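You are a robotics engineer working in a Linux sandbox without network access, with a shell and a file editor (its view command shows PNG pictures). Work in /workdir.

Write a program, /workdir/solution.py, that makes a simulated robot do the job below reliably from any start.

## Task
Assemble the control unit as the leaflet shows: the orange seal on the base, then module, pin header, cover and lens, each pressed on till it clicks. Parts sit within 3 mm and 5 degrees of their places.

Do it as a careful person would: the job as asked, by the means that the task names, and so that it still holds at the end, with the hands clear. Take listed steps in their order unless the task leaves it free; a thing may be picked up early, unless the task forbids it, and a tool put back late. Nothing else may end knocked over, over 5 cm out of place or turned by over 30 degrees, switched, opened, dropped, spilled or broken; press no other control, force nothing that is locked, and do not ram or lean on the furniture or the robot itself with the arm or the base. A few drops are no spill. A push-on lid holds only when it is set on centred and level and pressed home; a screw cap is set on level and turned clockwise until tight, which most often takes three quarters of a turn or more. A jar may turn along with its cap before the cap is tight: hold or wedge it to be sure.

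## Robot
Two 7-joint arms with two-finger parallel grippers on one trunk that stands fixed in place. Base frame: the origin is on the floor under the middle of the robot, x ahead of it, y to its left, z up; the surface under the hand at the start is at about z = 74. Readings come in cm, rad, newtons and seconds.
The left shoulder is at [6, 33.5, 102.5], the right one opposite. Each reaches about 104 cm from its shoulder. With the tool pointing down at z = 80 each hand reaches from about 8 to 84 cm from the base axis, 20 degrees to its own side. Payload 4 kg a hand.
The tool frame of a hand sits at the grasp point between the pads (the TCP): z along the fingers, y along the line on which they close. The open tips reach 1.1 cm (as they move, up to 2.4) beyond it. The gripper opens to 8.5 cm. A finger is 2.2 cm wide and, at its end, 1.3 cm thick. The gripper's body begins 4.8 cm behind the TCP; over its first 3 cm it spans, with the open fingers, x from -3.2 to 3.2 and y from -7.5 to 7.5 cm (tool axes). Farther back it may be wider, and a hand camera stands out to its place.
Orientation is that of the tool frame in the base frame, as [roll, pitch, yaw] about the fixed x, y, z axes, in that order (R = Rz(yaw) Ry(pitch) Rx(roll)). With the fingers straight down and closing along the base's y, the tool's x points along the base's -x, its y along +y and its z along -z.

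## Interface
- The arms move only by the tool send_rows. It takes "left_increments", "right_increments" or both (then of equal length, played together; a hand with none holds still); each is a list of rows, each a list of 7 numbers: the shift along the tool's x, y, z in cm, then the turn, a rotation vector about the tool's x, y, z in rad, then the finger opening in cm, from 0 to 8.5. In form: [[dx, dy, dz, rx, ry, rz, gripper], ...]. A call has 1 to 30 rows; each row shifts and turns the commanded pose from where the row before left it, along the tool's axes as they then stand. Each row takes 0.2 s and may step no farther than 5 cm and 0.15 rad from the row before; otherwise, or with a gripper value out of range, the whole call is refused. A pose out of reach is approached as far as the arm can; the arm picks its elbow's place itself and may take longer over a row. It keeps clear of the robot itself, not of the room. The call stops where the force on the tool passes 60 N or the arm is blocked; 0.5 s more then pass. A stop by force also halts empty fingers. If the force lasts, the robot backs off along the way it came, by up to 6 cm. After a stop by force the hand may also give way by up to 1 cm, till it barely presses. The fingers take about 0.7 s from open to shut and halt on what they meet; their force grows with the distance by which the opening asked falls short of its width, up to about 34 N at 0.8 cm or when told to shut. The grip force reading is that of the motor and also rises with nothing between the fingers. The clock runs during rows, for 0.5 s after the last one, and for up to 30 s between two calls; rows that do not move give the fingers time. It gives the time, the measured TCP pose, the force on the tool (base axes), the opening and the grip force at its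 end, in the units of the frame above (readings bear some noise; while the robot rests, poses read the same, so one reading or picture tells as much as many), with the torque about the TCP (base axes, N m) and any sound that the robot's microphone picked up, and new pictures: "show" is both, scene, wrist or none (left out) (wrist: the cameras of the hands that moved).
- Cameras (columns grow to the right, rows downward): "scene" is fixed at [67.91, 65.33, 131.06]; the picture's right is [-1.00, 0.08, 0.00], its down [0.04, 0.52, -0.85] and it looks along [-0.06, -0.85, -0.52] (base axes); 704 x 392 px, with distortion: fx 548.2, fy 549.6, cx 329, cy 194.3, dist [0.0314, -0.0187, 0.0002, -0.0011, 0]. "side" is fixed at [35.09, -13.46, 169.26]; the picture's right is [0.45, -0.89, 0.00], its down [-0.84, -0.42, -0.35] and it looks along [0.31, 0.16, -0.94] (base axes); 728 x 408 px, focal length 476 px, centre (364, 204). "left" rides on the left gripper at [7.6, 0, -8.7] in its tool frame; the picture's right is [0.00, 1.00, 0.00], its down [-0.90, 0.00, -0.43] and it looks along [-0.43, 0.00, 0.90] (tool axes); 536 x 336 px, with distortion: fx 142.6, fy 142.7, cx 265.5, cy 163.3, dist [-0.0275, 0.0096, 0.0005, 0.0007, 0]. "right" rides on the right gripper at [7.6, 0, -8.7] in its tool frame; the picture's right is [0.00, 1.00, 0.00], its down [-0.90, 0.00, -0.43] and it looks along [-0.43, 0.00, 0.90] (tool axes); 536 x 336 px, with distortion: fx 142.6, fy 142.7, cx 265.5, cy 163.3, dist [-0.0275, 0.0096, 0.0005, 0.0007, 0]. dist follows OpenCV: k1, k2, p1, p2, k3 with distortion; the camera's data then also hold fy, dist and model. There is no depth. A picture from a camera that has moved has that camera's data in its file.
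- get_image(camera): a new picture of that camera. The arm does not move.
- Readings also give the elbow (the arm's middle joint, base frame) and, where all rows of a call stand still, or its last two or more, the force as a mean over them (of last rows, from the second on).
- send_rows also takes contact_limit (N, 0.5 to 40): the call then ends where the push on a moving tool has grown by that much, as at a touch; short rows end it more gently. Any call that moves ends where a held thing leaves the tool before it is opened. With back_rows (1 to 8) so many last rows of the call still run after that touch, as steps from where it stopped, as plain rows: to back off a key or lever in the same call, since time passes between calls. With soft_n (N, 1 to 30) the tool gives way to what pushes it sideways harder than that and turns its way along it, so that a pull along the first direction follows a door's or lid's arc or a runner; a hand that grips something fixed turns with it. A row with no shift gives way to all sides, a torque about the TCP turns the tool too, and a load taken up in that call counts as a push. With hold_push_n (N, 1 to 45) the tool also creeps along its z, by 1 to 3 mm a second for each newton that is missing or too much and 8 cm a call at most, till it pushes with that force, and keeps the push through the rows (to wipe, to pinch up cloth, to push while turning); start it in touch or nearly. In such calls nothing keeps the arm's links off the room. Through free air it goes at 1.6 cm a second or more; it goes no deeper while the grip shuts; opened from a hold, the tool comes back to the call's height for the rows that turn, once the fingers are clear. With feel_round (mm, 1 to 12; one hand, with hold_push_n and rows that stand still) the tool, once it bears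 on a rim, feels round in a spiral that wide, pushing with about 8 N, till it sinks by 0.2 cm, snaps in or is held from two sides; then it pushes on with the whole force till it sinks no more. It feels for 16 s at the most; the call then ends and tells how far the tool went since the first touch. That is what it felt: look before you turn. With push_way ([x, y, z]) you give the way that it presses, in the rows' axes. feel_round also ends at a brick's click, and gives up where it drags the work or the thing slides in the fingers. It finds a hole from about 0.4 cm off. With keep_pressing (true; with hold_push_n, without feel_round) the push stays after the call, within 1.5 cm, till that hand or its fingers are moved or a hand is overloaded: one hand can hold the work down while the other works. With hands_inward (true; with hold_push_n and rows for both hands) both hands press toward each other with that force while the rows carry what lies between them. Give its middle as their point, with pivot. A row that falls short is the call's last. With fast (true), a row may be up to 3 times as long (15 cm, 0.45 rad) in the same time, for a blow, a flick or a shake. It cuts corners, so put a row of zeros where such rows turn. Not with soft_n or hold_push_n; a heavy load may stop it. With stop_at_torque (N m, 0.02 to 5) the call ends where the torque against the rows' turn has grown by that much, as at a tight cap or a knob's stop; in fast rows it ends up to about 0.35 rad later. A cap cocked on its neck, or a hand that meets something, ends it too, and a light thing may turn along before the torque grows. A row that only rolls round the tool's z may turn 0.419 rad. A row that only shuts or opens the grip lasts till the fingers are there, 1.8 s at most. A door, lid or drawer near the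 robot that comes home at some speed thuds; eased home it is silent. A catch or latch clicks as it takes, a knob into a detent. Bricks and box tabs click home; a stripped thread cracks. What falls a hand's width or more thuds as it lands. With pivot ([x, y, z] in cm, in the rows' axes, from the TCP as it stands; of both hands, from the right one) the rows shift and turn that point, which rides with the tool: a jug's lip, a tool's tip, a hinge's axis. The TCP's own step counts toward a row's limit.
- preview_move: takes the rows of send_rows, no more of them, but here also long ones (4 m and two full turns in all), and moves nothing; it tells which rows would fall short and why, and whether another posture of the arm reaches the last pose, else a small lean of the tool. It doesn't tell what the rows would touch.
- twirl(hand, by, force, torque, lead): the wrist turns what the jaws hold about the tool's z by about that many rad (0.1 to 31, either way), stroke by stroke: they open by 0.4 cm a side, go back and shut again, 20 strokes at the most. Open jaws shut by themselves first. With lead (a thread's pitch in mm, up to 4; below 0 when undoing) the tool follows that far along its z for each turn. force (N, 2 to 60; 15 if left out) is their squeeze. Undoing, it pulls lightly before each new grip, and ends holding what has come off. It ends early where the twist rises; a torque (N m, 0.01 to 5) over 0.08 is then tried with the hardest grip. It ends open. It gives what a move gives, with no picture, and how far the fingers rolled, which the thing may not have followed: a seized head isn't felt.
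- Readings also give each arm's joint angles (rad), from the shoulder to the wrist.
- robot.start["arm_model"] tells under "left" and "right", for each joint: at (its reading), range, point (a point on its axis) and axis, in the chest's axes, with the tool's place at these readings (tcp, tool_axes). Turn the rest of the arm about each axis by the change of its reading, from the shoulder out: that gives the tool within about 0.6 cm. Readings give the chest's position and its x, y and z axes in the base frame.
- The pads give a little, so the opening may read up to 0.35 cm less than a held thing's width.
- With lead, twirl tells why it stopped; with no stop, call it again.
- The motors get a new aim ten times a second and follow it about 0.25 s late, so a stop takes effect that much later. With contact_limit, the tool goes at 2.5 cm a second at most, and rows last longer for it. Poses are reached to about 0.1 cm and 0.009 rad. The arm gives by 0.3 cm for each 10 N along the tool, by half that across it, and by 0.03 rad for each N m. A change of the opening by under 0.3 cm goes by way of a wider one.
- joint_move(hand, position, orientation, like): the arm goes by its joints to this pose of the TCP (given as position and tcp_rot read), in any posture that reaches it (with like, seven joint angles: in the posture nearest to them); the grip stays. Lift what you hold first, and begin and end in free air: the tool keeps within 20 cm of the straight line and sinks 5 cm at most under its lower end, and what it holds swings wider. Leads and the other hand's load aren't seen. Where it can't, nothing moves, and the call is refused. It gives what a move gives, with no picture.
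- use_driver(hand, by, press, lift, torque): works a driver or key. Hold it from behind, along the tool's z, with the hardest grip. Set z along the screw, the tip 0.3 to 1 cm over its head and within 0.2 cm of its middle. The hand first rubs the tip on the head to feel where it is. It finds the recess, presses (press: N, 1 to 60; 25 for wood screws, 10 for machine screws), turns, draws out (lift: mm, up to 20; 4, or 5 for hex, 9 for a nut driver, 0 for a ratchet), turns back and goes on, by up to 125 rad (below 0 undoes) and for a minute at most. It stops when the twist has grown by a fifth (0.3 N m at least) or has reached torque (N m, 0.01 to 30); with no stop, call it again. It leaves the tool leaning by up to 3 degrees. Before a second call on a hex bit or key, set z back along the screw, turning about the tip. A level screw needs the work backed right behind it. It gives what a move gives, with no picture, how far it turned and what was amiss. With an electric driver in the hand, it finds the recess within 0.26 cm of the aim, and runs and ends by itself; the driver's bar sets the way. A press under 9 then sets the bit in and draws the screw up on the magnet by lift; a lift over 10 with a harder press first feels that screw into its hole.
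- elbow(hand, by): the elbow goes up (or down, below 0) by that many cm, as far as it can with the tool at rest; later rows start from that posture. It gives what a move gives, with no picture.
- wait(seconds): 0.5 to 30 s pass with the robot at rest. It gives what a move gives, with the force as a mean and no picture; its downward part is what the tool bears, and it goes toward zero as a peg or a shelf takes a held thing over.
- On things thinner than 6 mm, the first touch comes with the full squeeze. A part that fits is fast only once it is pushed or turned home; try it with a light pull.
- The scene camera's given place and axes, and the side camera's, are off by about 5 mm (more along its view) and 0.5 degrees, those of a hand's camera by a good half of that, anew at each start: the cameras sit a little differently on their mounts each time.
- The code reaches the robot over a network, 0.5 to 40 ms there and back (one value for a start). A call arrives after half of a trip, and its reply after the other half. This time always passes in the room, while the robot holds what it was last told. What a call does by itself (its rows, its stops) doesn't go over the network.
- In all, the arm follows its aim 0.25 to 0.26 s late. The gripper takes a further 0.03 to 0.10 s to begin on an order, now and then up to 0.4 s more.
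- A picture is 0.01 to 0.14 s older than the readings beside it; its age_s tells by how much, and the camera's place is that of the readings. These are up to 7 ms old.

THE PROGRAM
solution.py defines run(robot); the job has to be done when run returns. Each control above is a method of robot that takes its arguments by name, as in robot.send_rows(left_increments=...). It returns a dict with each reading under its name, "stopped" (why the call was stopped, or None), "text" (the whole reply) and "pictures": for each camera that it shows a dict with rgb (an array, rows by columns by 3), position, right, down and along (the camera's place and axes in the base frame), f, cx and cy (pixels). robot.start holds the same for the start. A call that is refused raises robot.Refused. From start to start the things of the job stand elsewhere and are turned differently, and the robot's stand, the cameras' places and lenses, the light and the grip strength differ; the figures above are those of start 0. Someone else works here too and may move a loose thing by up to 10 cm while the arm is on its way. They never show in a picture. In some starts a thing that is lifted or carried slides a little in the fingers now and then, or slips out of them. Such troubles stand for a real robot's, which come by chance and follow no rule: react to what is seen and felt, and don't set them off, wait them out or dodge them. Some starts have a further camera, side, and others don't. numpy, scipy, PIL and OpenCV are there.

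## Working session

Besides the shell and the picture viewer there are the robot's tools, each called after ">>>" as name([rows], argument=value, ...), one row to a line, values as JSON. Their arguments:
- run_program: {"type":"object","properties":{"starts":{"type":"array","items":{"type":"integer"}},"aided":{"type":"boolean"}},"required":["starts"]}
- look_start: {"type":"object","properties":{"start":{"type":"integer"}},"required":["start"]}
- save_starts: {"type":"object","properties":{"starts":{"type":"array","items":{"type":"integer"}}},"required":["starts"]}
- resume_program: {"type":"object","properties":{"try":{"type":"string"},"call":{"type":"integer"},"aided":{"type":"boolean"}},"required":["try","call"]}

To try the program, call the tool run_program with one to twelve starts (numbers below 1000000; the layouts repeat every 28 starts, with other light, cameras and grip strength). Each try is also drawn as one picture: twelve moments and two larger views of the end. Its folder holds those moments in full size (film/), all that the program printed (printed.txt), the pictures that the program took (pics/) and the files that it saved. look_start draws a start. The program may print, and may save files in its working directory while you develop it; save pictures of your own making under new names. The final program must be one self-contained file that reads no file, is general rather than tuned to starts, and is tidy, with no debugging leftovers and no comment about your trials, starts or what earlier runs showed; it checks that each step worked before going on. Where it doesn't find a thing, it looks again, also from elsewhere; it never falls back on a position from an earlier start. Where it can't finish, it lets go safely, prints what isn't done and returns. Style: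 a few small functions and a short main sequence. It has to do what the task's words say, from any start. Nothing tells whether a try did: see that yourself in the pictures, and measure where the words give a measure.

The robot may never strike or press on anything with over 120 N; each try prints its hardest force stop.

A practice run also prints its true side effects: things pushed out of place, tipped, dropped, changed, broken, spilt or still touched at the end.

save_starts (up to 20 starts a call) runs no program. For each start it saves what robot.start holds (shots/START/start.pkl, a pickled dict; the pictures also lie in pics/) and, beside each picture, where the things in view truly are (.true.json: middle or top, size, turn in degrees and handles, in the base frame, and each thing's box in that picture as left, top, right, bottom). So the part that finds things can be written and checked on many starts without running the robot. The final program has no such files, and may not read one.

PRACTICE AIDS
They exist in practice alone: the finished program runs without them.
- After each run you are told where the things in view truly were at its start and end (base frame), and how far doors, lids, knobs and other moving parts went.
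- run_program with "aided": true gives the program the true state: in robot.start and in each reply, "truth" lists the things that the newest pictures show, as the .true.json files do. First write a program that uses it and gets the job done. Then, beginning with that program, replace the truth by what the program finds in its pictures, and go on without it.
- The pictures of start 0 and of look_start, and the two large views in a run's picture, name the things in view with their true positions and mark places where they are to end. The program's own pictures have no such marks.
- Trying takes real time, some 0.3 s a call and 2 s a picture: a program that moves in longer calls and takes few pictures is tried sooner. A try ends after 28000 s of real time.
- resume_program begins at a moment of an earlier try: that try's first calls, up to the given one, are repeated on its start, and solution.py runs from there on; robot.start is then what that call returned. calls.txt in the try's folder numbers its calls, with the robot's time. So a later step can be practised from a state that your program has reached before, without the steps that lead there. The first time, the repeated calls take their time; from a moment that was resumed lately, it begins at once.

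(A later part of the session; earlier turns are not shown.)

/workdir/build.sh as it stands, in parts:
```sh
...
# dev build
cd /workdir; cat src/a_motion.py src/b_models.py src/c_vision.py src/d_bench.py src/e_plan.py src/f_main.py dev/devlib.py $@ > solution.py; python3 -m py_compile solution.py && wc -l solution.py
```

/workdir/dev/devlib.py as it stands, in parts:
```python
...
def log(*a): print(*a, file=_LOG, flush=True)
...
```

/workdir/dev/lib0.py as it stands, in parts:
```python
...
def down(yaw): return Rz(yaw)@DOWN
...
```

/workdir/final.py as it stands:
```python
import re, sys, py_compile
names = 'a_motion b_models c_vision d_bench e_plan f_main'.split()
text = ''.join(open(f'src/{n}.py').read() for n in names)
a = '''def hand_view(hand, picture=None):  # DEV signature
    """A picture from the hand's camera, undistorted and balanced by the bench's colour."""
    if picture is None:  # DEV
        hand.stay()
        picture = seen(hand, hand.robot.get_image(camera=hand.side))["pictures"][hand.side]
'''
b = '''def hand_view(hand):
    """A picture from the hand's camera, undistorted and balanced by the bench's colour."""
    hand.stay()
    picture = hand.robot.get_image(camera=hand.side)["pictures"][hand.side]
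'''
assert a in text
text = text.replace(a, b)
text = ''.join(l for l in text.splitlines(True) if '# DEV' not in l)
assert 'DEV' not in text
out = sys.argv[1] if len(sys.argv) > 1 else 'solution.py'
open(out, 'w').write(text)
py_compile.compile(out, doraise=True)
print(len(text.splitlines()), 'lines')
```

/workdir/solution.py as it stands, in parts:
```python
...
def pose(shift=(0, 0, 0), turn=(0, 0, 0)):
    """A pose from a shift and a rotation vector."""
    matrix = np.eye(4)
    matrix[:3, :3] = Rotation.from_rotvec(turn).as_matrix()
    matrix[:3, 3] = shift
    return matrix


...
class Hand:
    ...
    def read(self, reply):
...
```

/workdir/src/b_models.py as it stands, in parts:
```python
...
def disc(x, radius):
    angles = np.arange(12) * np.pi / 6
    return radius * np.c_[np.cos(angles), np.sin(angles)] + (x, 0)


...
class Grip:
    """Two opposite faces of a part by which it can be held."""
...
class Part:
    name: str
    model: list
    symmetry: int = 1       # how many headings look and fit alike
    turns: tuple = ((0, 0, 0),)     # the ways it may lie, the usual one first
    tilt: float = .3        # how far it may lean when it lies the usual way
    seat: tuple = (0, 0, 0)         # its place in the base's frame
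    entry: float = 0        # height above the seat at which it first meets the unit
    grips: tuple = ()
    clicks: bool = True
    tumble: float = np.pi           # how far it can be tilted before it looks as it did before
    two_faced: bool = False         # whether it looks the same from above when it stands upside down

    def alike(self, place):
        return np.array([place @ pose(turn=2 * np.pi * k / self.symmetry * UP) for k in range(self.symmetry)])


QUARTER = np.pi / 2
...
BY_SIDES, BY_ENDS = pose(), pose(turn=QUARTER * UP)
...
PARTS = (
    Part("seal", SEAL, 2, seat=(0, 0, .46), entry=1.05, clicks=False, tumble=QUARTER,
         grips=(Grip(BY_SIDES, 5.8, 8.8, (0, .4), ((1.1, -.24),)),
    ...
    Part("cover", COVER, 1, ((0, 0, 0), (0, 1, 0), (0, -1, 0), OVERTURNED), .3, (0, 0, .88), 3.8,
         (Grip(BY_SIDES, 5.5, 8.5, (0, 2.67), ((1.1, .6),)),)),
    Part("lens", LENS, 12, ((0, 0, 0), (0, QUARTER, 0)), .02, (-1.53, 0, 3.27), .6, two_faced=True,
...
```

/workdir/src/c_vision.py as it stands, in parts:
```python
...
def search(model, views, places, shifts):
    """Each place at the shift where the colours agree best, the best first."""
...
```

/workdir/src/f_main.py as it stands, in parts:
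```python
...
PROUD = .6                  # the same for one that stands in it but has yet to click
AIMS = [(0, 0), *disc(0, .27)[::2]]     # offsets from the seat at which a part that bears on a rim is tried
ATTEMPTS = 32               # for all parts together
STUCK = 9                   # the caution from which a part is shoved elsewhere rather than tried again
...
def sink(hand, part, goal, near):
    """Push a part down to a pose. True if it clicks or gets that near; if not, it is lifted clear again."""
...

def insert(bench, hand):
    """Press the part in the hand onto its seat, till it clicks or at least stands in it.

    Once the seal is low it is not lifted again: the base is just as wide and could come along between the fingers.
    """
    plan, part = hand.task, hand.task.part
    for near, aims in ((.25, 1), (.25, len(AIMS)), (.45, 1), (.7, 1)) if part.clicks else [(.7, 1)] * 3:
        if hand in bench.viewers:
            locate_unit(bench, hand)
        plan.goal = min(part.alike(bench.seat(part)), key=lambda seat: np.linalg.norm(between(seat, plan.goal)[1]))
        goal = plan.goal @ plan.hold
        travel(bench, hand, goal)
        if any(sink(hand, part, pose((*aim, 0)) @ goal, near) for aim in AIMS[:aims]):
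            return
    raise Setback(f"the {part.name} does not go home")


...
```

>>> run_program(starts=[7039,7008,7009,12,13,14,15,16,19], aided=true)

```text
start 7039: the program ran to its end; ended at 617 s after 425 calls; force stops 0; side effects: none; picture: runs/058_start7039/film.png
truly, at the start (base frame, cm): housing base middle [61.0, 3.6, 74.7], turned -174.0 degrees; frame seal middle [47.7, 7.1, 74.2], turned 118.0 degrees; driver module middle [46.8, 29.6, 74.8], turned -44.0 degrees; pin header middle [69.2, 39.5, 75.8], turned -53.0 degrees; housing cover middle [59.3, -7.0, 75.5], turned 95.0 degrees; signal lens middle [64.1, 15.5, 74.8], turned -63.0 degrees; seal rest middle [56.5, 28.0, 74.5], turned -90.0 degrees; lens stand middle [69.5, -9.0, 74.6], turned -90.0 degrees; header stand middle [68.5, 29.0, 74.6], turned -90.0 degrees
truly, at the end (base frame, cm): housing base middle [61.7, 4.2, 74.7], turned -174.0 degrees; frame seal middle [61.8, 4.2, 74.7], turned 6.0 degrees; driver module middle [62.9, 4.4, 76.0], turned -174.0 degrees; pin header middle [59.0, 3.9, 76.8], turned 6.0 degrees; housing cover middle [61.7, 4.2, 76.4], turned -174.0 degrees; signal lens middle [63.2, 4.4, 78.2], turned 107.0 degrees; seal rest middle [56.5, 28.0, 74.5], turned -90.0 degrees; brass stem middle [68.5, -80.5, 77.3], turned -90.0 degrees; header stand middle [68.5, 29.0, 74.6], turned -90.0 degrees; brass stem middle [68.5, -85.5, 77.3], turned -90.0 degrees; stem stand middle [65.5, -88.0, 74.9], turned -90.0 degrees
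Trying again: a part has come loose.
The control unit is assembled.

start 7008: the program ran to its end; ended at 765 s after 498 calls; force stops 0; side effects: none; picture: runs/058_start7008/film.png
truly, at the start (base frame, cm): housing base middle [58.6, -24.5, 74.7], turned 10.0 degrees; frame seal middle [60.3, 13.6, 75.1], turned -36.0 degrees; driver module middle [61.3, 28.8, 74.8], turned -139.0 degrees; pin header middle [60.9, -7.8, 75.8], turned -112.0 degrees; housing cover middle [67.5, -5.4, 75.5], turned -99.0 degrees; signal lens middle [74.2, -3.9, 74.8], turned 152.0 degrees; seal rest middle [56.6, 14.5, 74.5], turned -92.0 degrees; lens stand middle [74.5, -24.0, 74.6], turned -90.0 degrees; header stand middle [73.5, 14.0, 74.6], turned -90.0 degrees
truly, at the end (base frame, cm): housing base middle [58.3, -24.5, 74.7], turned 10.0 degrees; frame seal middle [58.3, -24.5, 74.7], turned -170.0 degrees; driver module middle [57.1, -24.7, 76.0], turned 9.0 degrees; pin header middle [60.9, -24.1, 76.8], turned -171.0 degrees; housing cover middle [58.3, -24.5, 76.4], turned 9.0 degrees; signal lens middle [56.8, -24.7, 78.2], turned -3.0 degrees
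Trying again: the module has slipped out of the fingers.
Trying again: the module has slipped out of the fingers.
The control unit is assembled.

start 7009: the program ran to its end; ended at 644 s after 412 calls; force stops 0; side effects: none; picture: runs/058_start7009/film.png
truly, at the start (base frame, cm): housing base middle [52.9, 10.5, 74.7], turned -59.0 degrees; frame seal middle [53.1, 24.8, 74.2], turned -80.0 degrees; driver module middle [64.6, 7.3, 74.8], turned 107.0 degrees; pin header middle [72.9, 40.8, 75.8], turned 112.0 degrees; housing cover middle [77.9, 1.8, 75.5], turned 17.0 degrees; signal lens middle [56.7, -3.8, 74.8], turned -3.0 degrees; seal rest middle [61.5, 28.0, 74.5], turned -90.0 degrees; lens stand middle [74.5, -9.0, 74.6], turned -90.0 degrees; header stand middle [73.5, 29.0, 74.6], turned -90.0 degrees
truly, at the end (base frame, cm): housing base middle [52.9, 10.4, 74.7], turned -59.0 degrees; frame seal middle [52.9, 10.5, 74.7], turned -59.0 degrees; driver module middle [52.2, 11.5, 76.0], turned -59.0 degrees; pin header middle [54.3, 8.1, 76.8], turned 121.0 degrees; housing cover middle [52.9, 10.4, 76.4], turned -58.0 degrees; signal lens middle [52.1, 11.7, 78.2], turned -76.0 degrees; seal rest middle [61.5, 28.0, 74.5], turned -90.0 degrees; brass stem middle [73.5, -80.5, 77.3], turned -90.0 degrees; header stand middle [73.5, 29.0, 74.6], turned -90.0 degrees
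Trying again: the cover has slipped out of the fingers.
The control unit is assembled.

start 12: the program ran to its end; ended at 1188 s after 865 calls; force stops 0; side effects: none; picture: runs/058_start12/film.png
truly, at the start (base frame, cm): housing base middle [65.7, -7.7, 74.7], turned 5.0 degrees; frame seal middle [62.3, -17.2, 74.2], turned -157.0 degrees; driver module middle [72.1, 12.0, 75.4], turned 32.0 degrees; pin header middle [76.2, 0.1, 75.8], turned -173.0 degrees; housing cover middle [51.0, -2.4, 75.5], turned -140.0 degrees; signal lens middle [62.7, -34.9, 74.8], turned -161.0 degrees; seal rest middle [56.5, 8.0, 74.5], turned -90.0 degrees; header stand middle [68.9, 12.3, 74.6], turned -109.0 degrees; lens stand middle [69.5, -29.0, 74.6], turned -90.0 degrees
truly, at the end (base frame, cm): housing base middle [65.6, -6.9, 74.7], turned 7.0 degrees; frame seal middle [65.6, -7.0, 74.7], turned -173.0 degrees; driver module middle [64.4, -7.1, 76.0], turned 7.0 degrees; pin header middle [68.3, -6.6, 76.8], turned 7.0 degrees; housing cover middle [50.7, -13.2, 75.5], turned -24.0 degrees; signal lens middle [62.7, -34.9, 74.8], turned -161.0 degrees; lens stand middle [69.5, -29.0, 74.6], turned -90.0 degrees
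Trying again: the module has slipped out of the fingers.
Trying again: the module has slipped out of the fingers.
Trying again: the header does not go home.
Trying again: something is in the way to the header.
Trying again: a part has come loose.
Not fitted: cover, lens.

start 13: the program ran to its end; ended at 1239 s after 973 calls; force stops 0; side effects: none; picture: runs/058_start13/film.png
truly, at the start (base frame, cm): housing base middle [57.6, -7.2, 74.7], turned 12.0 degrees; frame seal middle [52.7, -21.2, 74.2], turned 76.0 degrees; driver module middle [70.3, 23.1, 74.8], turned -179.0 degrees; pin header middle [70.0, 1.6, 74.7], turned 93.0 degrees; housing cover middle [60.5, -34.7, 75.5], turned -140.0 degrees; signal lens middle [50.8, 5.8, 74.8], turned -143.0 degrees; seal rest middle [51.5, 13.0, 74.5], turned -90.0 degrees; header stand middle [68.3, 11.2, 74.6], turned -84.0 degrees; lens stand middle [64.5, -24.0, 74.6], turned -90.0 degrees
truly, at the end (base frame, cm): housing base middle [57.2, -7.7, 74.7], turned 11.0 degrees; frame seal middle [57.2, -7.8, 74.7], turned 11.0 degrees; driver module middle [56.1, -8.0, 76.0], turned 12.0 degrees; pin header middle [59.9, -7.2, 76.8], turned -168.0 degrees; housing cover middle [57.2, -7.7, 76.4], turned 12.0 degrees; signal lens middle [55.8, -8.0, 78.2], turned -132.0 degrees; lens stand middle [64.5, -24.0, 74.6], turned -90.0 degrees
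The control unit is assembled.

start 14: the program ran to its end; ended at 748 s after 575 calls; force stops 0; side effects: none; picture: runs/058_start14/film.png
truly, at the start (base frame, cm): housing base middle [63.0, -12.4, 74.7], turned 151.0 degrees; frame seal middle [60.5, 22.9, 74.2], turned -171.0 degrees; driver module middle [74.3, -13.9, 74.8], turned -116.0 degrees; pin header middle [48.4, -0.1, 75.8], turned -25.0 degrees; housing cover middle [58.1, -32.2, 75.5], turned -143.0 degrees; signal lens middle [57.5, -25.1, 74.8], turned 19.0 degrees; lens stand middle [69.5, -24.0, 74.6], turned -90.0 degrees; seal rest middle [56.5, 13.0, 74.5], turned -90.0 degrees; header stand middle [68.5, 14.0, 74.6], turned -90.0 degrees
truly, at the end (base frame, cm): housing base middle [57.7, -7.8, 74.7], turned 149.0 degrees; frame seal middle [57.7, -7.9, 74.7], turned 149.0 degrees; driver module middle [58.7, -8.4, 76.0], turned 149.0 degrees; pin header middle [55.4, -6.4, 76.8], turned -32.0 degrees; housing cover middle [57.7, -7.8, 76.4], turned 150.0 degrees; signal lens middle [59.0, -8.5, 78.2], turned 157.0 degrees
The control unit is assembled.

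start 15: the program ran to its end; ended at 1075 s after 726 calls; force stops 0; side effects: none; picture: runs/058_start15/film.png
truly, at the start (base frame, cm): housing base middle [57.3, -5.2, 74.7], turned 135.0 degrees; frame seal middle [48.6, 18.2, 74.2], turned -151.0 degrees; driver module middle [69.7, 19.8, 75.3], turned -13.0 degrees; pin header middle [60.2, 30.6, 75.8], turned -127.0 degrees; housing cover middle [60.5, 10.9, 75.5], turned -123.0 degrees; signal lens middle [57.3, -15.2, 74.8], turned 164.0 degrees; seal rest middle [56.5, 23.0, 74.5], turned -90.0 degrees; header stand middle [72.7, 19.3, 74.6], turned -95.0 degrees; lens stand middle [69.5, -14.0, 74.6], turned -90.0 degrees
truly, at the end (base frame, cm): housing base middle [57.5, -4.9, 74.7], turned 135.0 degrees; frame seal middle [57.4, -4.9, 74.7], turned 134.0 degrees; driver module middle [58.3, -5.8, 76.0], turned 135.0 degrees; pin header middle [55.6, -3.0, 76.8], turned 135.0 degrees; housing cover middle [66.3, 1.6, 75.5], turned 135.0 degrees; signal lens middle [57.3, -15.2, 74.8], turned 164.0 degrees; seal rest middle [56.5, 23.0, 74.5], turned -90.0 degrees; brass stem middle [68.5, -85.5, 77.3], turned -90.0 degrees
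Trying again: the seal has slipped out of the fingers.
Trying again: the module has slipped out of the fingers.
Trying again: the module has slipped out of the fingers.
Trying again: the header has slipped out of the fingers.
Trying again: a part has come loose.
Not fitted: cover, lens.

start 16: the program ran to its end; ended at 1034 s after 744 calls; force stops 0; side effects: none; picture: runs/058_start16/film.png
truly, at the start (base frame, cm): housing base middle [60.6, -2.6, 74.7], turned -179.0 degrees; frame seal middle [78.2, -7.2, 74.2], turned -34.0 degrees; driver module middle [53.9, 7.5, 74.8], turned 68.0 degrees; pin header middle [77.7, -17.8, 75.8], turned -86.0 degrees; housing cover middle [62.7, -12.8, 75.5], turned 162.0 degrees; signal lens middle [70.8, 0.8, 74.8], turned 112.0 degrees; lens stand middle [74.5, -24.0, 74.6], turned -90.0 degrees; seal rest middle [61.5, 13.0, 74.5], turned -90.0 degrees; header stand middle [73.5, 14.0, 74.6], turned -90.0 degrees
truly, at the end (base frame, cm): housing base middle [60.8, -3.0, 74.7], turned -178.0 degrees; frame seal middle [60.7, -3.0, 74.7], turned 2.0 degrees; driver module middle [62.0, -3.0, 76.0], turned -179.0 degrees; pin header middle [58.1, -3.1, 76.8], turned 1.0 degrees; housing cover middle [60.8, -3.0, 76.4], turned -178.0 degrees; signal lens middle [62.3, -3.0, 78.2], turned -4.0 degrees
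Trying again: a part has come loose.
Trying again: a part has come loose.
The control unit is assembled.

start 19: the program ran to its end; ended at 1253 s after 850 calls; force stops 0; side effects: none; picture: runs/058_start19/film.png
truly, at the start (base frame, cm): housing base middle [66.2, 0.8, 74.7], turned 90.0 degrees; frame seal middle [61.0, 27.6, 75.0], turned -107.0 degrees; driver module middle [72.8, 25.1, 75.7], turned -105.0 degrees; pin header middle [72.1, 4.8, 75.8], turned -172.0 degrees; housing cover middle [55.0, 12.1, 75.5], turned -81.0 degrees; signal lens middle [75.4, 1.5, 74.8], turned -115.0 degrees; seal rest middle [61.5, 23.0, 74.5], turned -90.0 degrees; header stand middle [73.4, 24.0, 74.6], turned -87.0 degrees; lens stand middle [74.5, -14.0, 74.6], turned -90.0 degrees
truly, at the end (base frame, cm): housing base middle [65.3, 1.3, 74.7], turned 93.0 degrees; frame seal middle [65.3, 1.4, 74.7], turned -87.0 degrees; driver module middle [65.3, 0.1, 76.0], turned 92.0 degrees; pin header middle [65.2, 4.0, 76.8], turned 92.0 degrees; housing cover middle [65.3, 1.3, 76.4], turned 91.0 degrees; signal lens middle [57.7, -4.1, 74.7], turned -141.0 degrees; seal rest middle [61.5, 23.0, 74.5], turned -90.0 degrees
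Trying again: something is in the way to the lens.
Not fitted: lens.
```

```bash
cd /workdir && cat > dev/ring.py <<'E'
import glob,re,sys,numpy as np
for f in sorted(glob.glob(f'runs/{sys.argv[1]}_*/log.txt')):
    print('==',f.split('/')[1]); line=''
    for l in open(f):
        s=re.sub(r'\s+',' ',l.strip()).replace('[ ','[').replace(' ]',']')
        if s.startswith('PLAN'):
            if line and not line.startswith(' seal'): print(line)
            line=' %s %s %s%s:'%(s.split()[1],s.split()[4][0],re.search(r'lean (\S+)',s).group(1),'' if 'direct True' in s else ' relay')
        elif s.startswith('truly off'):
            off=np.array(re.search(r'\[(.*?)\]',s).group(1).split(),float); line+=' (%.2f,%.2f s%s t%s)'%(*off,re.search(r'slid (\S+)',s).group(1),re.search(r'tilt (\S+)',s).group(1))
        elif s.startswith('pushed'): line+='>%.2f'%-float(re.search(r'\[(.*?)\]',s).group(1).split()[2])
        elif s.startswith('SETBACK'): line+=' !'+s[8:]
        if s.startswith('>'):
            if 'snap' in s: line+=' SNAP'
            if 'pop' in s: line+=' POP'
    print(line)
E
python3 dev/ring.py 058
```

```text
== 058_start12
 module l 10/25: !the module has slipped out of the fingers
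 module r 8/0: !the module has slipped out of the fingers
 module r 8/0: (0.21,0.29 s0.04 t1)>0.40 (0.21,0.29 s0.04 t0)>0.43 (0.42,0.37 s0.02 t0)>0.42 (0.34,0.58 s0.03 t1)>0.42 (0.03,0.50 s0.02 t1)>0.42 (-0.08,0.41 s0.00 t0)>0.42 (0.09,0.10 s0.03 t0) SNAP>0.01
 header l 25/25: (0.23,0.25 s0.19 t8)>0.51 (0.23,0.25 s0.19 t8)>0.46 (0.44,0.33 s0.19 t8)>0.58 (0.36,0.54 s0.19 t8)>0.53 (0.06,0.56 s0.19 t8)>0.49 (-0.08,0.17 s0.19 t8)>0.28 (-0.12,-0.32 s0.24 t8)>0.54 (0.18,-0.35 s0.15 t7)>0.55 (-0.05,0.28 s0.32 t10)>0.63 (0.07,0.37 s0.35 t10)>0.68 !the header does not go home>0.35
 header l 48/42: !something is in the way to the header
 header l 20/70: (0.08,-0.34 s0.55 t1)>0.30 (0.19,-0.25 s0.47 t1)>0.27 (0.39,-0.28 s0.48 t1)>0.29 (0.31,-0.07 s0.47 t1)>0.27 (0.02,-0.03 s0.52 t1) SNAP>0.20
 cover r 0/0: (0.05,0.40 s-0.03 t0)>1.30 (0.05,0.40 s0.58 t1)>1.82 (0.33,0.26 s0.62 t2)>1.84 (0.18,0.68 s0.55 t2)>1.83 (-0.01,0.71 s0.64 t2)>1.82 (-0.16,0.32 s0.61 t2)>1.74 (-0.07,0.21 s0.56 t3) POP>0.76 !a part has come loose>0.79 SNAP>-0.05
== 058_start13
 module l 8/0: (0.52,-0.27 s0.01 t0)>0.43 (0.32,-0.22 s0.06 t1)>0.45 (0.72,-0.31 s-0.00 t0)>0.44 (0.68,0.01 s-0.04 t1)>0.44 (0.35,-0.13 s0.01 t1)>0.42 (0.23,-0.20 s-0.01 t1)>0.44 (0.26,-0.52 s-0.06 t0)>0.44 (0.46,-0.56 s0.03 t1)>0.44 (0.50,-0.36 s-0.04 t1)>0.43>0.37
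 module l 5/0: (0.30,-0.32 s0.06 t3)>0.43 (0.32,-0.22 s0.03 t3)>0.46 (0.60,-0.39 s0.09 t3)>0.48 (0.46,-0.05 s0.01 t3)>0.45 (0.17,0.01 s0.01 t3)>0.42 (0.13,-0.18 s0.00 t3)>0.37 (0.16,-0.50 s0.06 t3)>0.44 (0.36,-0.54 s0.01 t3)>0.46 (0.23,-0.20 s0.03 t3)>0.43>0.34
 module r 1/0: (0.09,-0.38 s0.06 t6)>0.44 (0.09,-0.38 s0.09 t6)>0.40 (0.28,-0.42 s0.09 t6)>0.48 (0.23,-0.20 s0.13 t6)>0.46 (-0.07,-0.14 s0.14 t6)>0.32 (-0.21,-0.32 s0.16 t6)>0.40 (-0.02,-0.34 s0.10 t5)>0.47 (0.23,-0.60 s0.14 t6)>0.47 (0.04,-0.55 s0.11 t5)>0.45>0.35
 module l 2/0: (-0.00,0.17 s0.04 t3) SNAP>0.06
 header r 65/25: (-0.39,-0.18 s0.11 t1) SNAP>0.03
 cover r 0/0: (0.27,-0.16 s-0.08 t0) SNAP>0.05
 lens l 0/0: (-0.27,-0.36 s-0.07 t3)>0.52 (-0.37,-0.34 s-0.12 t1)>0.49 (-0.08,-0.40 s-0.12 t2)>0.49 (-0.22,-0.07 s-0.13 t2) SNAP>-0.05 POP SNAP>0.14
== 058_start14
 module r 4/12: (0.08,-0.27 s0.01 t0)>0.41 (0.08,-0.27 s-0.04 t0)>0.44 (-0.04,-0.46 s-0.05 t0)>0.44 (0.05,-0.63 s-0.03 t0)>0.44 (0.32,-0.48 s-0.01 t0)>0.45 (0.34,-0.13 s0.01 t0)>0.46 (0.07,-0.05 s0.04 t0) SNAP>-0.02
 header l 0/0: (0.22,-0.32 s-0.03 t2)>0.40 (0.22,-0.32 s-0.07 t2)>0.39 (-0.04,-0.47 s-0.05 t2)>0.39 (0.10,-0.51 s-0.07 t3)>0.37 (0.46,-0.54 s-0.06 t2)>0.39 (0.49,-0.18 s0.02 t3)>0.22 SNAP>-0.03
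 cover r 0/0: (-0.07,-0.50 s-0.14 t1) SNAP>-0.02
 lens r 0/0: (-0.01,-0.34 s-0.08 t1)>0.56 (-0.01,-0.34 s-0.04 t1)>0.52 (-0.27,-0.50 s-0.08 t0)>0.55 (-0.08,-0.62 s-0.08 t1)>0.53 (0.18,-0.46 s-0.07 t1)>0.52 (0.24,-0.19 s-0.07 t1) SNAP>0.00
== 058_start15
 module r 36/18: !the module has slipped out of the fingers
 module r 36/18: !the module has slipped out of the fingers
 module r 36/18: (-0.02,-0.33 s0.16 t3)>0.44 (-0.02,-0.19 s0.23 t0)>0.36 (-0.23,-0.40 s0.04 t7)>0.34 (0.05,-0.55 s-0.02 t7)>0.35 (0.33,-0.41 s0.04 t7)>0.34 (0.20,-0.12 s0.06 t7)>0.31 (-0.09,-0.12 s0.06 t7)>0.06 SNAP>-0.00
 header l 0/0: !the header has slipped out of the fingers
 header r 38/52: (0.27,0.00 s-0.02 t0)>0.29 (0.34,-0.07 s0.01 t1)>0.28 (0.06,-0.21 s-0.02 t1) SNAP>-0.01
 cover l 0/0: (-0.21,-0.35 s-0.05 t0)>0.74 (-0.14,-0.28 s-0.10 t7)>0.55 (-0.49,-0.49 s-0.19 t10) POP>0.96 !a part has come loose>0.97 SNAP>-0.06
== 058_start16
 module r 7/0: (-0.31,-0.17 s0.03 t3)>0.51 (-0.21,-0.18 s0.05 t3)>0.51 (-0.51,-0.07 s0.04 t3)>0.49 (-0.42,-0.37 s0.05 t3)>0.52 (-0.12,-0.38 s0.01 t3)>0.46 (0.09,-0.08 s0.04 t3) SNAP>0.08
 header r 12/12: (-0.20,0.20 s0.02 t1) SNAP>-0.02
 cover r 0/0: (0.31,0.29 s0.02 t0) POP>0.48 !a part has come loose>0.29 SNAP>0.00 SNAP>-0.05
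 cover l 0/0: (-0.09,0.40 s-0.05 t0) POP>0.60 !a part has come loose>-0.09 SNAP>-0.04
 cover r 0/0: (-0.22,-0.29 s-0.00 t0)>1.16 (-0.20,-0.09 s-0.05 t1)>1.16 (-0.40,-0.08 s-0.02 t1)>1.24 (-0.32,-0.38 s-0.03 t1)>1.29 (-0.02,-0.40 s-0.07 t1)>1.23 (0.19,-0.11 s-0.03 t1) SNAP>0.01
 lens l 6/6: (0.14,0.35 s-0.07 t0) SNAP>0.04
== 058_start19
 module l 8/0: (-0.21,0.20 s0.06 t4)>0.20 SNAP>0.01
 header l 6/6: (-0.20,0.24 s0.03 t0) SNAP>-0.03
 cover l 0/0: (0.10,0.40 s-0.05 t0) SNAP POP>0.05>0.09 SNAP>-0.03
 lens l 18/18: (0.34,0.32 s-0.00 t180)>0.55 (0.24,0.32 s0.12 t180)>0.59 (0.23,0.02 s0.12 t180)>0.60 (0.43,0.12 s0.04 t180)>0.66 (0.54,0.42 s0.13 t179)>0.69 (0.24,0.42 s0.05 t180)>0.65 (0.04,0.43 s0.08 t180)>0.60 (0.03,0.23 s0.08 t180)>0.64 (0.23,0.22 s0.12 t180)>0.69 (0.23,0.22 s0.15 t180)>0.61>0.60>-0.02
 lens r 22/70: (-0.26,0.33 s0.04 t92)>0.11 (-0.26,0.33 s0.00 t91)>0.10 (-0.27,0.03 s-0.04 t92)>0.12 (0.03,0.23 s0.03 t92)>0.20 (0.04,0.43 s-0.02 t92)>0.04 (-0.26,0.53 s-0.07 t91)>0.10 (-0.36,0.43 s0.02 t90)>0.09 (-0.47,0.23 s0.02 t90)>0.07 (-0.16,0.33 s-0.04 t90)>0.16>0.21>-0.03
 lens l 79/12: POP !something is in the way to the lens>0.09 SNAP>-0.04
== 058_start7008
 module l 33/25: !the module has slipped out of the fingers
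 module r 6/0: !the module has slipped out of the fingers
 module r 10/0: (0.07,-0.01 s0.02 t4)>0.16 SNAP>0.03
 header r 0/0: (0.13,-0.09 s-0.05 t1) SNAP>-0.05
 cover l 33/33: (-0.10,0.02 s-0.04 t0) SNAP>0.09
 lens r 12/12: (-0.08,0.08 s-0.09 t0)>0.16 SNAP>0.16
== 058_start7009
 module r 8/0: (-0.06,0.07 s0.39 t0) SNAP>0.37
 header l 0/0: (-0.01,-0.03 s-0.01 t1) SNAP>-0.06
 cover l 25/25: !the cover has slipped out of the fingers
 cover l 0/0: (0.00,0.00 s-0.05 t0) SNAP>0.04
 lens l 0/0: (0.09,-0.07 s-0.08 t1) SNAP>0.03 POP SNAP>0.18
== 058_start7039
 module l 11/6: (-0.03,-0.17 s-0.07 t0) SNAP>-0.01
 header l 0/0: (-0.08,0.03 s-0.09 t2) SNAP>-0.04
 cover l 0/0: (-0.20,0.02 s1.13 t4) POP>1.43 !a part has come loose SNAP>-0.01
 cover l 0/0: (0.08,-0.21 s0.58 t0) SNAP>0.65
 lens l 0/0: (-0.18,-0.02 s-0.05 t2) SNAP>0.04
```

```bash
cd /workdir && python3 - <<'E'
p='src/f_main.py'; s=open(p).read()
s=s.replace("AIMS = [(0, 0), *disc(0, .27)[::2]]     # offsets from the seat at which a part that bears on a rim is tried\n","")
s=s.replace('''def insert(bench, hand):''','''def tries(part):
    """For each try, how near to its seat a part must get, and the offsets at which it is pushed down."""
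    first, *later = [(near, [(0, 0)]) for near in ((.25, .45, .7) if part.clicks else (.7, .7, .7))]
    feeling_round = (.25, [(0, 0), *disc(0, .27)[::2]])
    return [first, feeling_round, *later] if part.plugs else [first, *later]


def insert(bench, hand):''')
s=s.replace("for near, aims in ((.25, 1), (.25, len(AIMS)), (.45, 1), (.7, 1)) if part.clicks else [(.7, 1)] * 3:","for near, offsets in tries(part):")
s=s.replace("if any(sink(hand, part, pose((*aim, 0)) @ goal, near) for aim in AIMS[:aims]):","if any(sink(hand, part, pose((*offset, 0)) @ goal, near) for offset in offsets):")
open(p,'w').write(s)
p='src/b_models.py'; s=open(p).read()
s=s.replace("    clicks: bool = True\n","    clicks: bool = True\n    plugs: bool = True      # whether it goes into a socket that it can feel for, rather than over other parts\n")
s=s.replace("entry=1.05, clicks=False, tumble=QUARTER,","entry=1.05, clicks=False, plugs=False, tumble=QUARTER,")
s=s.replace("(Grip(BY_SIDES, 5.5, 8.5, (0, 2.67), ((1.1, .6),)),)),","(Grip(BY_SIDES, 5.5, 8.5, (0, 2.67), ((1.1, .6),)),), plugs=False),")
open(p,'w').write(s)
E
python3 final.py && mkdir -p old/w11 && cp src/*.py old/w11/ && cp solution.py old/tidy6.py && diff old/tidy5.py old/tidy6.py; awk 'length>120' solution.py | wc -l; python3 -c "
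import solution as S
for p in S.PARTS: print(p.name,[(n,len(o)) for n,o in S.tries(p)])"
```

```text
1347 lines
333a334
>     plugs: bool = True      # whether it goes into a socket that it can feel for, rather than over other parts
347c348
<     Part("seal", SEAL, 2, seat=(0, 0, .46), entry=1.05, clicks=False, tumble=QUARTER,
---
>     Part("seal", SEAL, 2, seat=(0, 0, .46), entry=1.05, clicks=False, plugs=False, tumble=QUARTER,
357c358
<          (Grip(BY_SIDES, 5.5, 8.5, (0, 2.67), ((1.1, .6),)),)),
---
>          (Grip(BY_SIDES, 5.5, 8.5, (0, 2.67), ((1.1, .6),)),), plugs=False),
1152a1154,1176
> def sink(hand, part, goal, near):
>     """Push a part down to a pose. True if it clicks or gets that near; if not, it is lifted clear again."""
>     clicks, hover = hand.clicks, part.entry + .8
>     hand.move(raised(goal, hover), step=.6, contact_limit=TOUCH)
>     hand.settle(raised(goal, hover))
>     if not part.clicks:
>         circle_down(hand, goal)
>     left = push(hand, goal, FIRM if part.clicks else TOUCH)
>     if hand.clicks > clicks or hand.clicks == clicks and abs(left) < near:
>         return True
>     hand.move(raised(hand.tool, hover), step=.5)
>     if hand.clicks < clicks:
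>         raise Setback("a part has come loose")
>     return False
> 
> 
> def tries(part):
>     """For each try, how near to its seat a part must get, and the offsets at which it is pushed down."""
>     first, *later = [(near, [(0, 0)]) for near in ((.25, .45, .7) if part.clicks else (.7, .7, .7))]
>     feeling_round = (.25, [(0, 0), *disc(0, .27)[::2]])
>     return [first, feeling_round, *later] if part.plugs else [first, *later]
> 
> 
1158,1160c1182,1183
<     plan, clicks = hand.task, hand.clicks
<     part, hover = plan.part, plan.part.entry + .8
<     for near in (.25, .45, .7) if part.clicks else (.7, .7, .7):
---
>     plan, part = hand.task, hand.task.part
>     for near, offsets in tries(part):
1166,1171c1189
<         hand.move(raised(goal, hover), step=.6, contact_limit=TOUCH)
<         hand.settle(raised(goal, hover))
<         if not part.clicks:
<             circle_down(hand, goal)
<         left = push(hand, goal, FIRM if part.clicks else TOUCH)
<         if hand.clicks > clicks or hand.clicks == clicks and abs(left) < near:
---
>         if any(sink(hand, part, pose((*offset, 0)) @ goal, near) for offset in offsets):
1173,1175d1190
<         hand.move(raised(hand.tool, hover), step=.5)
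<         if hand.clicks < clicks:
<             raise Setback("a part has come loose")
0
seal [(0.7, 1), (0.7, 1), (0.7, 1)]
module [(0.25, 1), (0.25, 7), (0.45, 1), (0.7, 1)]
header [(0.25, 1), (0.25, 7), (0.45, 1), (0.7, 1)]
cover [(0.25, 1), (0.45, 1), (0.7, 1)]
lens [(0.25, 1), (0.25, 7), (0.45, 1), (0.7, 1)]
```

>>> run_program(starts=[7048,7049,7050,7051,7052,7053,7054,7055,7056,7057,7058,7059])

```text
start 7048: the program ran to its end; ended at 1383 s after 902 calls; force stops 0; side effects: none; picture: runs/059_start7048/film.png
truly, at the start (base frame, cm): housing base middle [61.6, -2.6, 74.7], turned 168.0 degrees; frame seal middle [48.6, -4.7, 74.2], turned -104.0 degrees; driver module middle [76.8, -7.1, 74.8], turned -76.0 degrees; pin header middle [54.7, 5.9, 75.8], turned 141.0 degrees; housing cover middle [60.7, -15.0, 75.5], turned -39.0 degrees; signal lens middle [58.9, -29.0, 74.8], turned -116.0 degrees; lens stand middle [69.5, -24.0, 74.6], turned -90.0 degrees; seal rest middle [56.5, 13.0, 74.5], turned -90.0 degrees; header stand middle [68.5, 14.0, 74.6], turned -90.0 degrees
truly, at the end (base frame, cm): housing base middle [60.8, -3.5, 74.7], turned 165.0 degrees; frame seal middle [60.8, -3.5, 74.7], turned -15.0 degrees; driver module middle [61.9, -3.8, 76.0], turned 165.0 degrees; pin header middle [58.2, -2.8, 76.8], turned -16.0 degrees; housing cover middle [60.8, -3.5, 76.4], turned 164.0 degrees; signal lens middle [62.2, -3.9, 78.2], turned -7.0 degrees
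Trying again: the header has slipped out of the fingers.
Trying again: the fingers missed the header.
Trying again: the lens has slipped out of the fingers.
Trying again: the lens has slipped out of the fingers.
The control unit is assembled.

start 7049: the program ran to its end; ended at 499 s after 330 calls; force stops 0; side effects: none; picture: runs/059_start7049/film.png
truly, at the start (base frame, cm): housing base middle [53.3, -9.3, 74.7], turned -107.0 degrees; frame seal middle [58.8, 5.5, 74.2], turned 145.0 degrees; driver module middle [78.4, -4.0, 74.8], turned -114.0 degrees; pin header middle [67.8, 30.3, 75.8], turned -161.0 degrees; housing cover middle [66.3, -15.6, 75.5], turned -100.0 degrees; signal lens middle [70.0, 2.2, 74.8], turned 82.0 degrees; seal rest middle [61.5, 18.0, 74.5], turned -90.0 degrees; lens stand middle [74.5, -19.0, 74.6], turned -90.0 degrees; header stand middle [73.5, 19.0, 74.6], turned -90.0 degrees
truly, at the end (base frame, cm): housing base middle [53.4, -8.8, 74.7], turned -107.0 degrees; frame seal middle [53.4, -8.8, 74.7], turned 73.0 degrees; driver module middle [53.8, -7.7, 76.0], turned -107.0 degrees; pin header middle [52.7, -11.4, 76.8], turned 73.0 degrees; housing cover middle [53.4, -8.8, 76.4], turned -106.0 degrees; signal lens middle [53.9, -7.4, 78.2], turned 142.0 degrees
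The control unit is assembled.

start 7050: the program ran to its end; ended at 738 s after 461 calls; force stops 0; side effects: none; picture: runs/059_start7050/film.png
truly, at the start (base frame, cm): housing base middle [63.5, 1.8, 74.7], turned 176.0 degrees; frame seal middle [62.5, 21.0, 74.7], turned 117.0 degrees; driver module middle [73.3, -11.5, 74.8], turned -74.0 degrees; pin header middle [78.6, 32.3, 75.8], turned 179.0 degrees; housing cover middle [67.4, -22.1, 75.5], turned 162.0 degrees; signal lens middle [68.4, -4.5, 74.8], turned 42.0 degrees; seal rest middle [64.3, 14.2, 74.5], turned -71.0 degrees; lens stand middle [79.5, -24.0, 74.6], turned -90.0 degrees; header stand middle [78.5, 14.0, 74.6], turned -90.0 degrees
truly, at the end (base frame, cm): housing base middle [59.0, -7.9, 74.7], turned 176.0 degrees; frame seal middle [58.9, -8.0, 74.7], turned 176.0 degrees; driver module middle [60.2, -8.0, 76.0], turned 176.0 degrees; pin header middle [56.3, -7.7, 76.8], turned -4.0 degrees; housing cover middle [59.0, -7.9, 76.4], turned 175.0 degrees; signal lens middle [60.5, -8.0, 78.2], turned -23.0 degrees
Trying again: the seal has slipped out of the fingers.
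Trying again: the header has slipped out of the fingers.
Trying again: the base is not to be seen.
The control unit is assembled.

start 7051: the program ran to its end; ended at 641 s after 423 calls; force stops 0; side effects: none; picture: runs/059_start7051/film.png
truly, at the start (base frame, cm): housing base middle [66.9, -15.4, 74.7], turned 80.0 degrees; frame seal middle [77.8, 36.2, 74.2], turned -172.0 degrees; driver module middle [58.5, 11.4, 74.8], turned -178.0 degrees; pin header middle [82.8, -0.1, 75.8], turned -152.0 degrees; housing cover middle [61.7, 2.6, 75.5], turned 32.0 degrees; signal lens middle [75.4, -22.5, 74.8], turned 12.0 degrees; seal rest middle [66.5, 23.0, 74.5], turned -90.0 degrees; header stand middle [78.5, 24.0, 74.6], turned -90.0 degrees; lens stand middle [79.5, -14.0, 74.6], turned -90.0 degrees
truly, at the end (base frame, cm): housing base middle [72.6, -14.3, 74.7], turned 74.0 degrees; frame seal middle [72.7, -14.2, 74.7], turned 74.0 degrees; driver module middle [72.3, -15.4, 76.0], turned 74.0 degrees; pin header middle [73.4, -11.7, 76.8], turned -107.0 degrees; housing cover middle [72.6, -14.3, 76.4], turned 74.0 degrees; signal lens middle [72.2, -15.7, 78.2], turned -19.0 degrees; seal rest middle [66.5, 23.0, 74.5], turned -90.0 degrees
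The control unit is assembled.

start 7052: the program ran to its end; ended at 513 s after 331 calls; force stops 0; side effects: none; picture: runs/059_start7052/film.png
truly, at the start (base frame, cm): housing base middle [61.6, -21.9, 74.7], turned -86.0 degrees; frame seal middle [54.2, 2.2, 74.2], turned -43.0 degrees; driver module middle [47.7, 23.7, 75.2], turned 134.0 degrees; pin header middle [66.1, 15.9, 76.4], turned -87.0 degrees; housing cover middle [67.8, -0.9, 75.5], turned 33.0 degrees; signal lens middle [64.2, -10.6, 74.8], turned -60.0 degrees; seal rest middle [52.4, 25.3, 74.5], turned -121.0 degrees; header stand middle [68.3, 14.8, 74.6], turned -121.0 degrees; lens stand middle [69.5, -14.0, 74.6], turned -90.0 degrees
truly, at the end (base frame, cm): housing base middle [61.7, -22.1, 74.7], turned -85.0 degrees; frame seal middle [61.7, -22.2, 74.7], turned 95.0 degrees; driver module middle [61.6, -20.9, 76.0], turned -85.0 degrees; pin header middle [62.0, -24.8, 76.8], turned -85.0 degrees; housing cover middle [61.7, -22.1, 76.4], turned -85.0 degrees; signal lens middle [61.6, -20.6, 78.2], turned -143.0 degrees; seal rest middle [52.4, 25.3, 74.5], turned -120.0 degrees; brass stem middle [68.5, -85.5, 77.3], turned -90.0 degrees
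The control unit is assembled.

start 7053: the program ran to its end; ended at 488 s after 319 calls; force stops 0; side effects: none; picture: runs/059_start7053/film.png
truly, at the start (base frame, cm): housing base middle [56.1, -8.8, 74.7], turned -84.0 degrees; frame seal middle [65.9, 11.5, 74.2], turned 87.0 degrees; driver module middle [62.6, 35.5, 74.8], turned -158.0 degrees; pin header middle [58.3, 5.7, 75.8], turned -64.0 degrees; housing cover middle [63.8, -23.5, 75.5], turned 96.0 degrees; signal lens middle [74.6, 8.4, 74.8], turned -176.0 degrees; seal rest middle [61.5, 23.0, 74.5], turned -90.0 degrees; header stand middle [73.5, 24.0, 74.6], turned -90.0 degrees; lens stand middle [74.5, -14.0, 74.6], turned -90.0 degrees
truly, at the end (base frame, cm): housing base middle [56.0, -8.6, 74.7], turned -84.0 degrees; frame seal middle [56.0, -8.7, 74.7], turned 96.0 degrees; driver module middle [55.9, -7.5, 76.0], turned -83.0 degrees; pin header middle [56.3, -11.3, 76.8], turned 97.0 degrees; housing cover middle [56.0, -8.6, 76.4], turned -83.0 degrees; signal lens middle [55.9, -7.2, 78.2], turned 7.0 degrees; seal rest middle [61.5, 23.0, 74.5], turned -90.0 degrees
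The control unit is assembled.

start 7054: the program ran to its end; ended at 875 s after 563 calls; force stops 0; side effects: none; picture: runs/059_start7054/film.png
truly, at the start (base frame, cm): housing base middle [73.5, -13.8, 74.7], turned 33.0 degrees; frame seal middle [65.8, 31.2, 74.2], turned 139.0 degrees; driver module middle [56.3, 1.4, 74.8], turned -131.0 degrees; pin header middle [82.0, 5.7, 75.8], turned 143.0 degrees; housing cover middle [64.0, -32.7, 75.5], turned -94.0 degrees; signal lens middle [75.9, -5.0, 74.8], turned -84.0 degrees; seal rest middle [61.5, 13.0, 74.5], turned -90.0 degrees; header stand middle [73.5, 14.0, 74.6], turned -90.0 degrees
truly, at the end (base frame, cm): housing base middle [73.2, -13.5, 74.7], turned 33.0 degrees; frame seal middle [73.2, -13.5, 74.7], turned -147.0 degrees; driver module middle [72.2, -14.2, 76.0], turned 33.0 degrees; pin header middle [75.5, -12.1, 76.8], turned -148.0 degrees; housing cover middle [73.2, -13.5, 76.4], turned 33.0 degrees; signal lens middle [72.0, -14.3, 78.2], turned -160.0 degrees
Trying again: the header has slipped out of the fingers.
The control unit is assembled.

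start 7055: the program ran to its end; ended at 544 s after 358 calls; force stops 0; side effects: none; picture: runs/059_start7055/film.png
truly, at the start (base frame, cm): housing base middle [47.0, -24.6, 74.7], turned 177.0 degrees; frame seal middle [48.0, 12.0, 75.0], turned 77.0 degrees; driver module middle [71.0, 22.4, 74.8], turned 53.0 degrees; pin header middle [60.6, -15.7, 75.8], turned 46.0 degrees; housing cover middle [44.8, -11.9, 75.5], turned 147.0 degrees; signal lens middle [66.6, -2.5, 74.8], turned 168.0 degrees; lens stand middle [64.5, -24.0, 74.6], turned -90.0 degrees; seal rest middle [51.5, 13.0, 74.5], turned -90.0 degrees; header stand middle [63.5, 14.0, 74.6], turned -90.0 degrees
truly, at the end (base frame, cm): housing base middle [46.9, -24.5, 74.7], turned 176.0 degrees; frame seal middle [46.9, -24.6, 74.7], turned -4.0 degrees; driver module middle [48.1, -24.6, 76.0], turned 176.0 degrees; pin header middle [44.2, -24.3, 76.8], turned -4.0 degrees; housing cover middle [46.9, -24.5, 76.4], turned 176.0 degrees; signal lens middle [48.4, -24.7, 78.2], turned 86.0 degrees; lens stand middle [64.5, -24.0, 74.6], turned -90.0 degrees
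The control unit is assembled.

start 7056: the program ran to its end; ended at 645 s after 434 calls; force stops 0; side effects: none; picture: runs/059_start7056/film.png
truly, at the start (base frame, cm): housing base middle [56.0, -11.0, 74.7], turned -93.0 degrees; frame seal middle [50.5, 2.8, 74.2], turned 130.0 degrees; driver module middle [65.2, 2.8, 74.8], turned 156.0 degrees; pin header middle [60.0, 15.6, 76.8], turned 126.0 degrees; housing cover middle [71.9, -7.7, 75.5], turned 113.0 degrees; signal lens middle [49.1, -7.5, 74.8], turned -137.0 degrees; seal rest middle [56.5, 13.0, 74.5], turned -90.0 degrees; header stand middle [68.5, 14.0, 74.6], turned -90.0 degrees; lens stand middle [69.5, -24.0, 74.6], turned -90.0 degrees
truly, at the end (base frame, cm): housing base middle [56.4, -10.7, 74.7], turned -92.0 degrees; frame seal middle [56.4, -10.8, 74.7], turned 87.0 degrees; driver module middle [56.5, -9.5, 76.0], turned -92.0 degrees; pin header middle [56.3, -13.4, 76.8], turned -93.0 degrees; housing cover middle [56.4, -10.7, 76.4], turned -94.0 degrees; signal lens middle [56.5, -9.2, 78.2], turned 126.0 degrees
Trying again: the fingers missed the seal.
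Trying again: the seal has slipped out of the fingers.
The control unit is assembled.

start 7057: the program ran to its end; ended at 513 s after 345 calls; force stops 0; side effects: none; picture: runs/059_start7057/film.png
truly, at the start (base frame, cm): housing base middle [56.8, -9.0, 74.7], turned -112.0 degrees; frame seal middle [59.3, 22.6, 74.9], turned -87.0 degrees; driver module middle [63.3, 4.7, 74.8], turned -54.0 degrees; pin header middle [73.2, 2.5, 75.8], turned -35.0 degrees; housing cover middle [48.2, 7.1, 75.5], turned -138.0 degrees; signal lens middle [68.4, -5.3, 74.8], turned 40.0 degrees; seal rest middle [55.7, 24.8, 74.5], turned -96.0 degrees; header stand middle [68.5, 24.0, 74.6], turned -90.0 degrees; lens stand middle [69.5, -14.0, 74.6], turned -90.0 degrees
truly, at the end (base frame, cm): housing base middle [55.4, -2.0, 74.7], turned -110.0 degrees; frame seal middle [55.4, -2.1, 74.7], turned -110.0 degrees; driver module middle [55.8, -0.9, 76.0], turned -109.0 degrees; pin header middle [54.4, -4.6, 76.8], turned -111.0 degrees; housing cover middle [55.4, -2.0, 76.4], turned -111.0 degrees; signal lens middle [55.9, -0.6, 78.2], turned -16.0 degrees; seal rest middle [55.7, 24.8, 74.5], turned -96.0 degrees; brass stem middle [68.5, -85.5, 77.3], turned -90.0 degrees; header stand middle [68.5, 24.0, 74.6], turned -90.0 degrees
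The control unit is assembled.

start 7058: the program ran to its end; ended at 584 s after 388 calls; force stops 0; side effects: none; picture: runs/059_start7058/film.png
truly, at the start (base frame, cm): housing base middle [48.8, 6.2, 74.7], turned 42.0 degrees; frame seal middle [67.7, 26.2, 74.5], turned 86.0 degrees; driver module middle [65.3, 16.2, 75.0], turned -89.0 degrees; pin header middle [53.9, -9.1, 75.8], turned -119.0 degrees; housing cover middle [67.6, -30.9, 75.5], turned 52.0 degrees; signal lens middle [66.3, -12.0, 74.8], turned -106.0 degrees; seal rest middle [51.5, 18.0, 74.5], turned -90.0 degrees; lens stand middle [64.5, -19.0, 74.6], turned -90.0 degrees; header stand middle [62.1, 24.4, 74.6], turned -81.0 degrees; control unit leaflet middle [86.6, -11.4, 87.3], turned -95.0 degrees
truly, at the end (base frame, cm): housing base middle [48.9, 6.4, 74.7], turned 42.0 degrees; frame seal middle [48.9, 6.4, 74.7], turned 42.0 degrees; driver module middle [48.0, 5.6, 76.0], turned 42.0 degrees; pin header middle [50.9, 8.2, 76.8], turned -138.0 degrees; housing cover middle [48.9, 6.4, 76.4], turned 42.0 degrees; signal lens middle [47.7, 5.4, 78.2], turned -57.0 degrees; header stand middle [62.1, 24.4, 74.6], turned -81.0 degrees; seal rest middle [51.5, 18.0, 74.5], turned -90.0 degrees
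The control unit is assembled.

start 7059: the program ran to its end; ended at 535 s after 348 calls; force stops 0; side effects: none; picture: runs/059_start7059/film.png
truly, at the start (base frame, cm): housing base middle [45.8, -23.9, 74.7], turned 1.0 degrees; frame seal middle [49.8, 25.7, 74.2], turned 60.0 degrees; driver module middle [49.0, 2.2, 74.8], turned -27.0 degrees; pin header middle [50.4, -4.5, 75.8], turned -6.0 degrees; housing cover middle [57.8, -11.4, 75.5], turned 158.0 degrees; signal lens middle [69.7, -25.7, 74.8], turned 97.0 degrees; seal rest middle [51.5, 13.0, 74.5], turned -90.0 degrees; header stand middle [63.5, 14.0, 74.6], turned -90.0 degrees; lens stand middle [64.5, -24.0, 74.6], turned -90.0 degrees; control unit leaflet middle [89.2, 0.0, 87.3], turned -88.0 degrees
truly, at the end (base frame, cm): housing base middle [45.6, -23.6, 74.7], turned 1.0 degrees; frame seal middle [45.5, -23.7, 74.7], turned 1.0 degrees; driver module middle [44.4, -23.6, 76.0], turned 1.0 degrees; pin header middle [48.3, -23.6, 76.8], turned 1.0 degrees; housing cover middle [45.6, -23.6, 76.4], turned 1.0 degrees; signal lens middle [44.1, -23.6, 78.2], turned 100.0 degrees; lens stand middle [64.5, -24.0, 74.6], turned -90.0 degrees
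The control unit is assembled.
```

```bash
cd /workdir && cmp solution.py old/tidy6.py && wc solution.py && ls runs | tail -15 && ls runs/059_start7050
```

```text
 1347  8361 65817 solution.py
058_start7008
058_start7009
058_start7039
059_start7048
059_start7049
059_start7050
059_start7051
059_start7052
059_start7053
059_start7054
059_start7055
059_start7056
059_start7057
059_start7058
059_start7059
calls.txt
film
film.png
pics
printed.txt
solution.py
```

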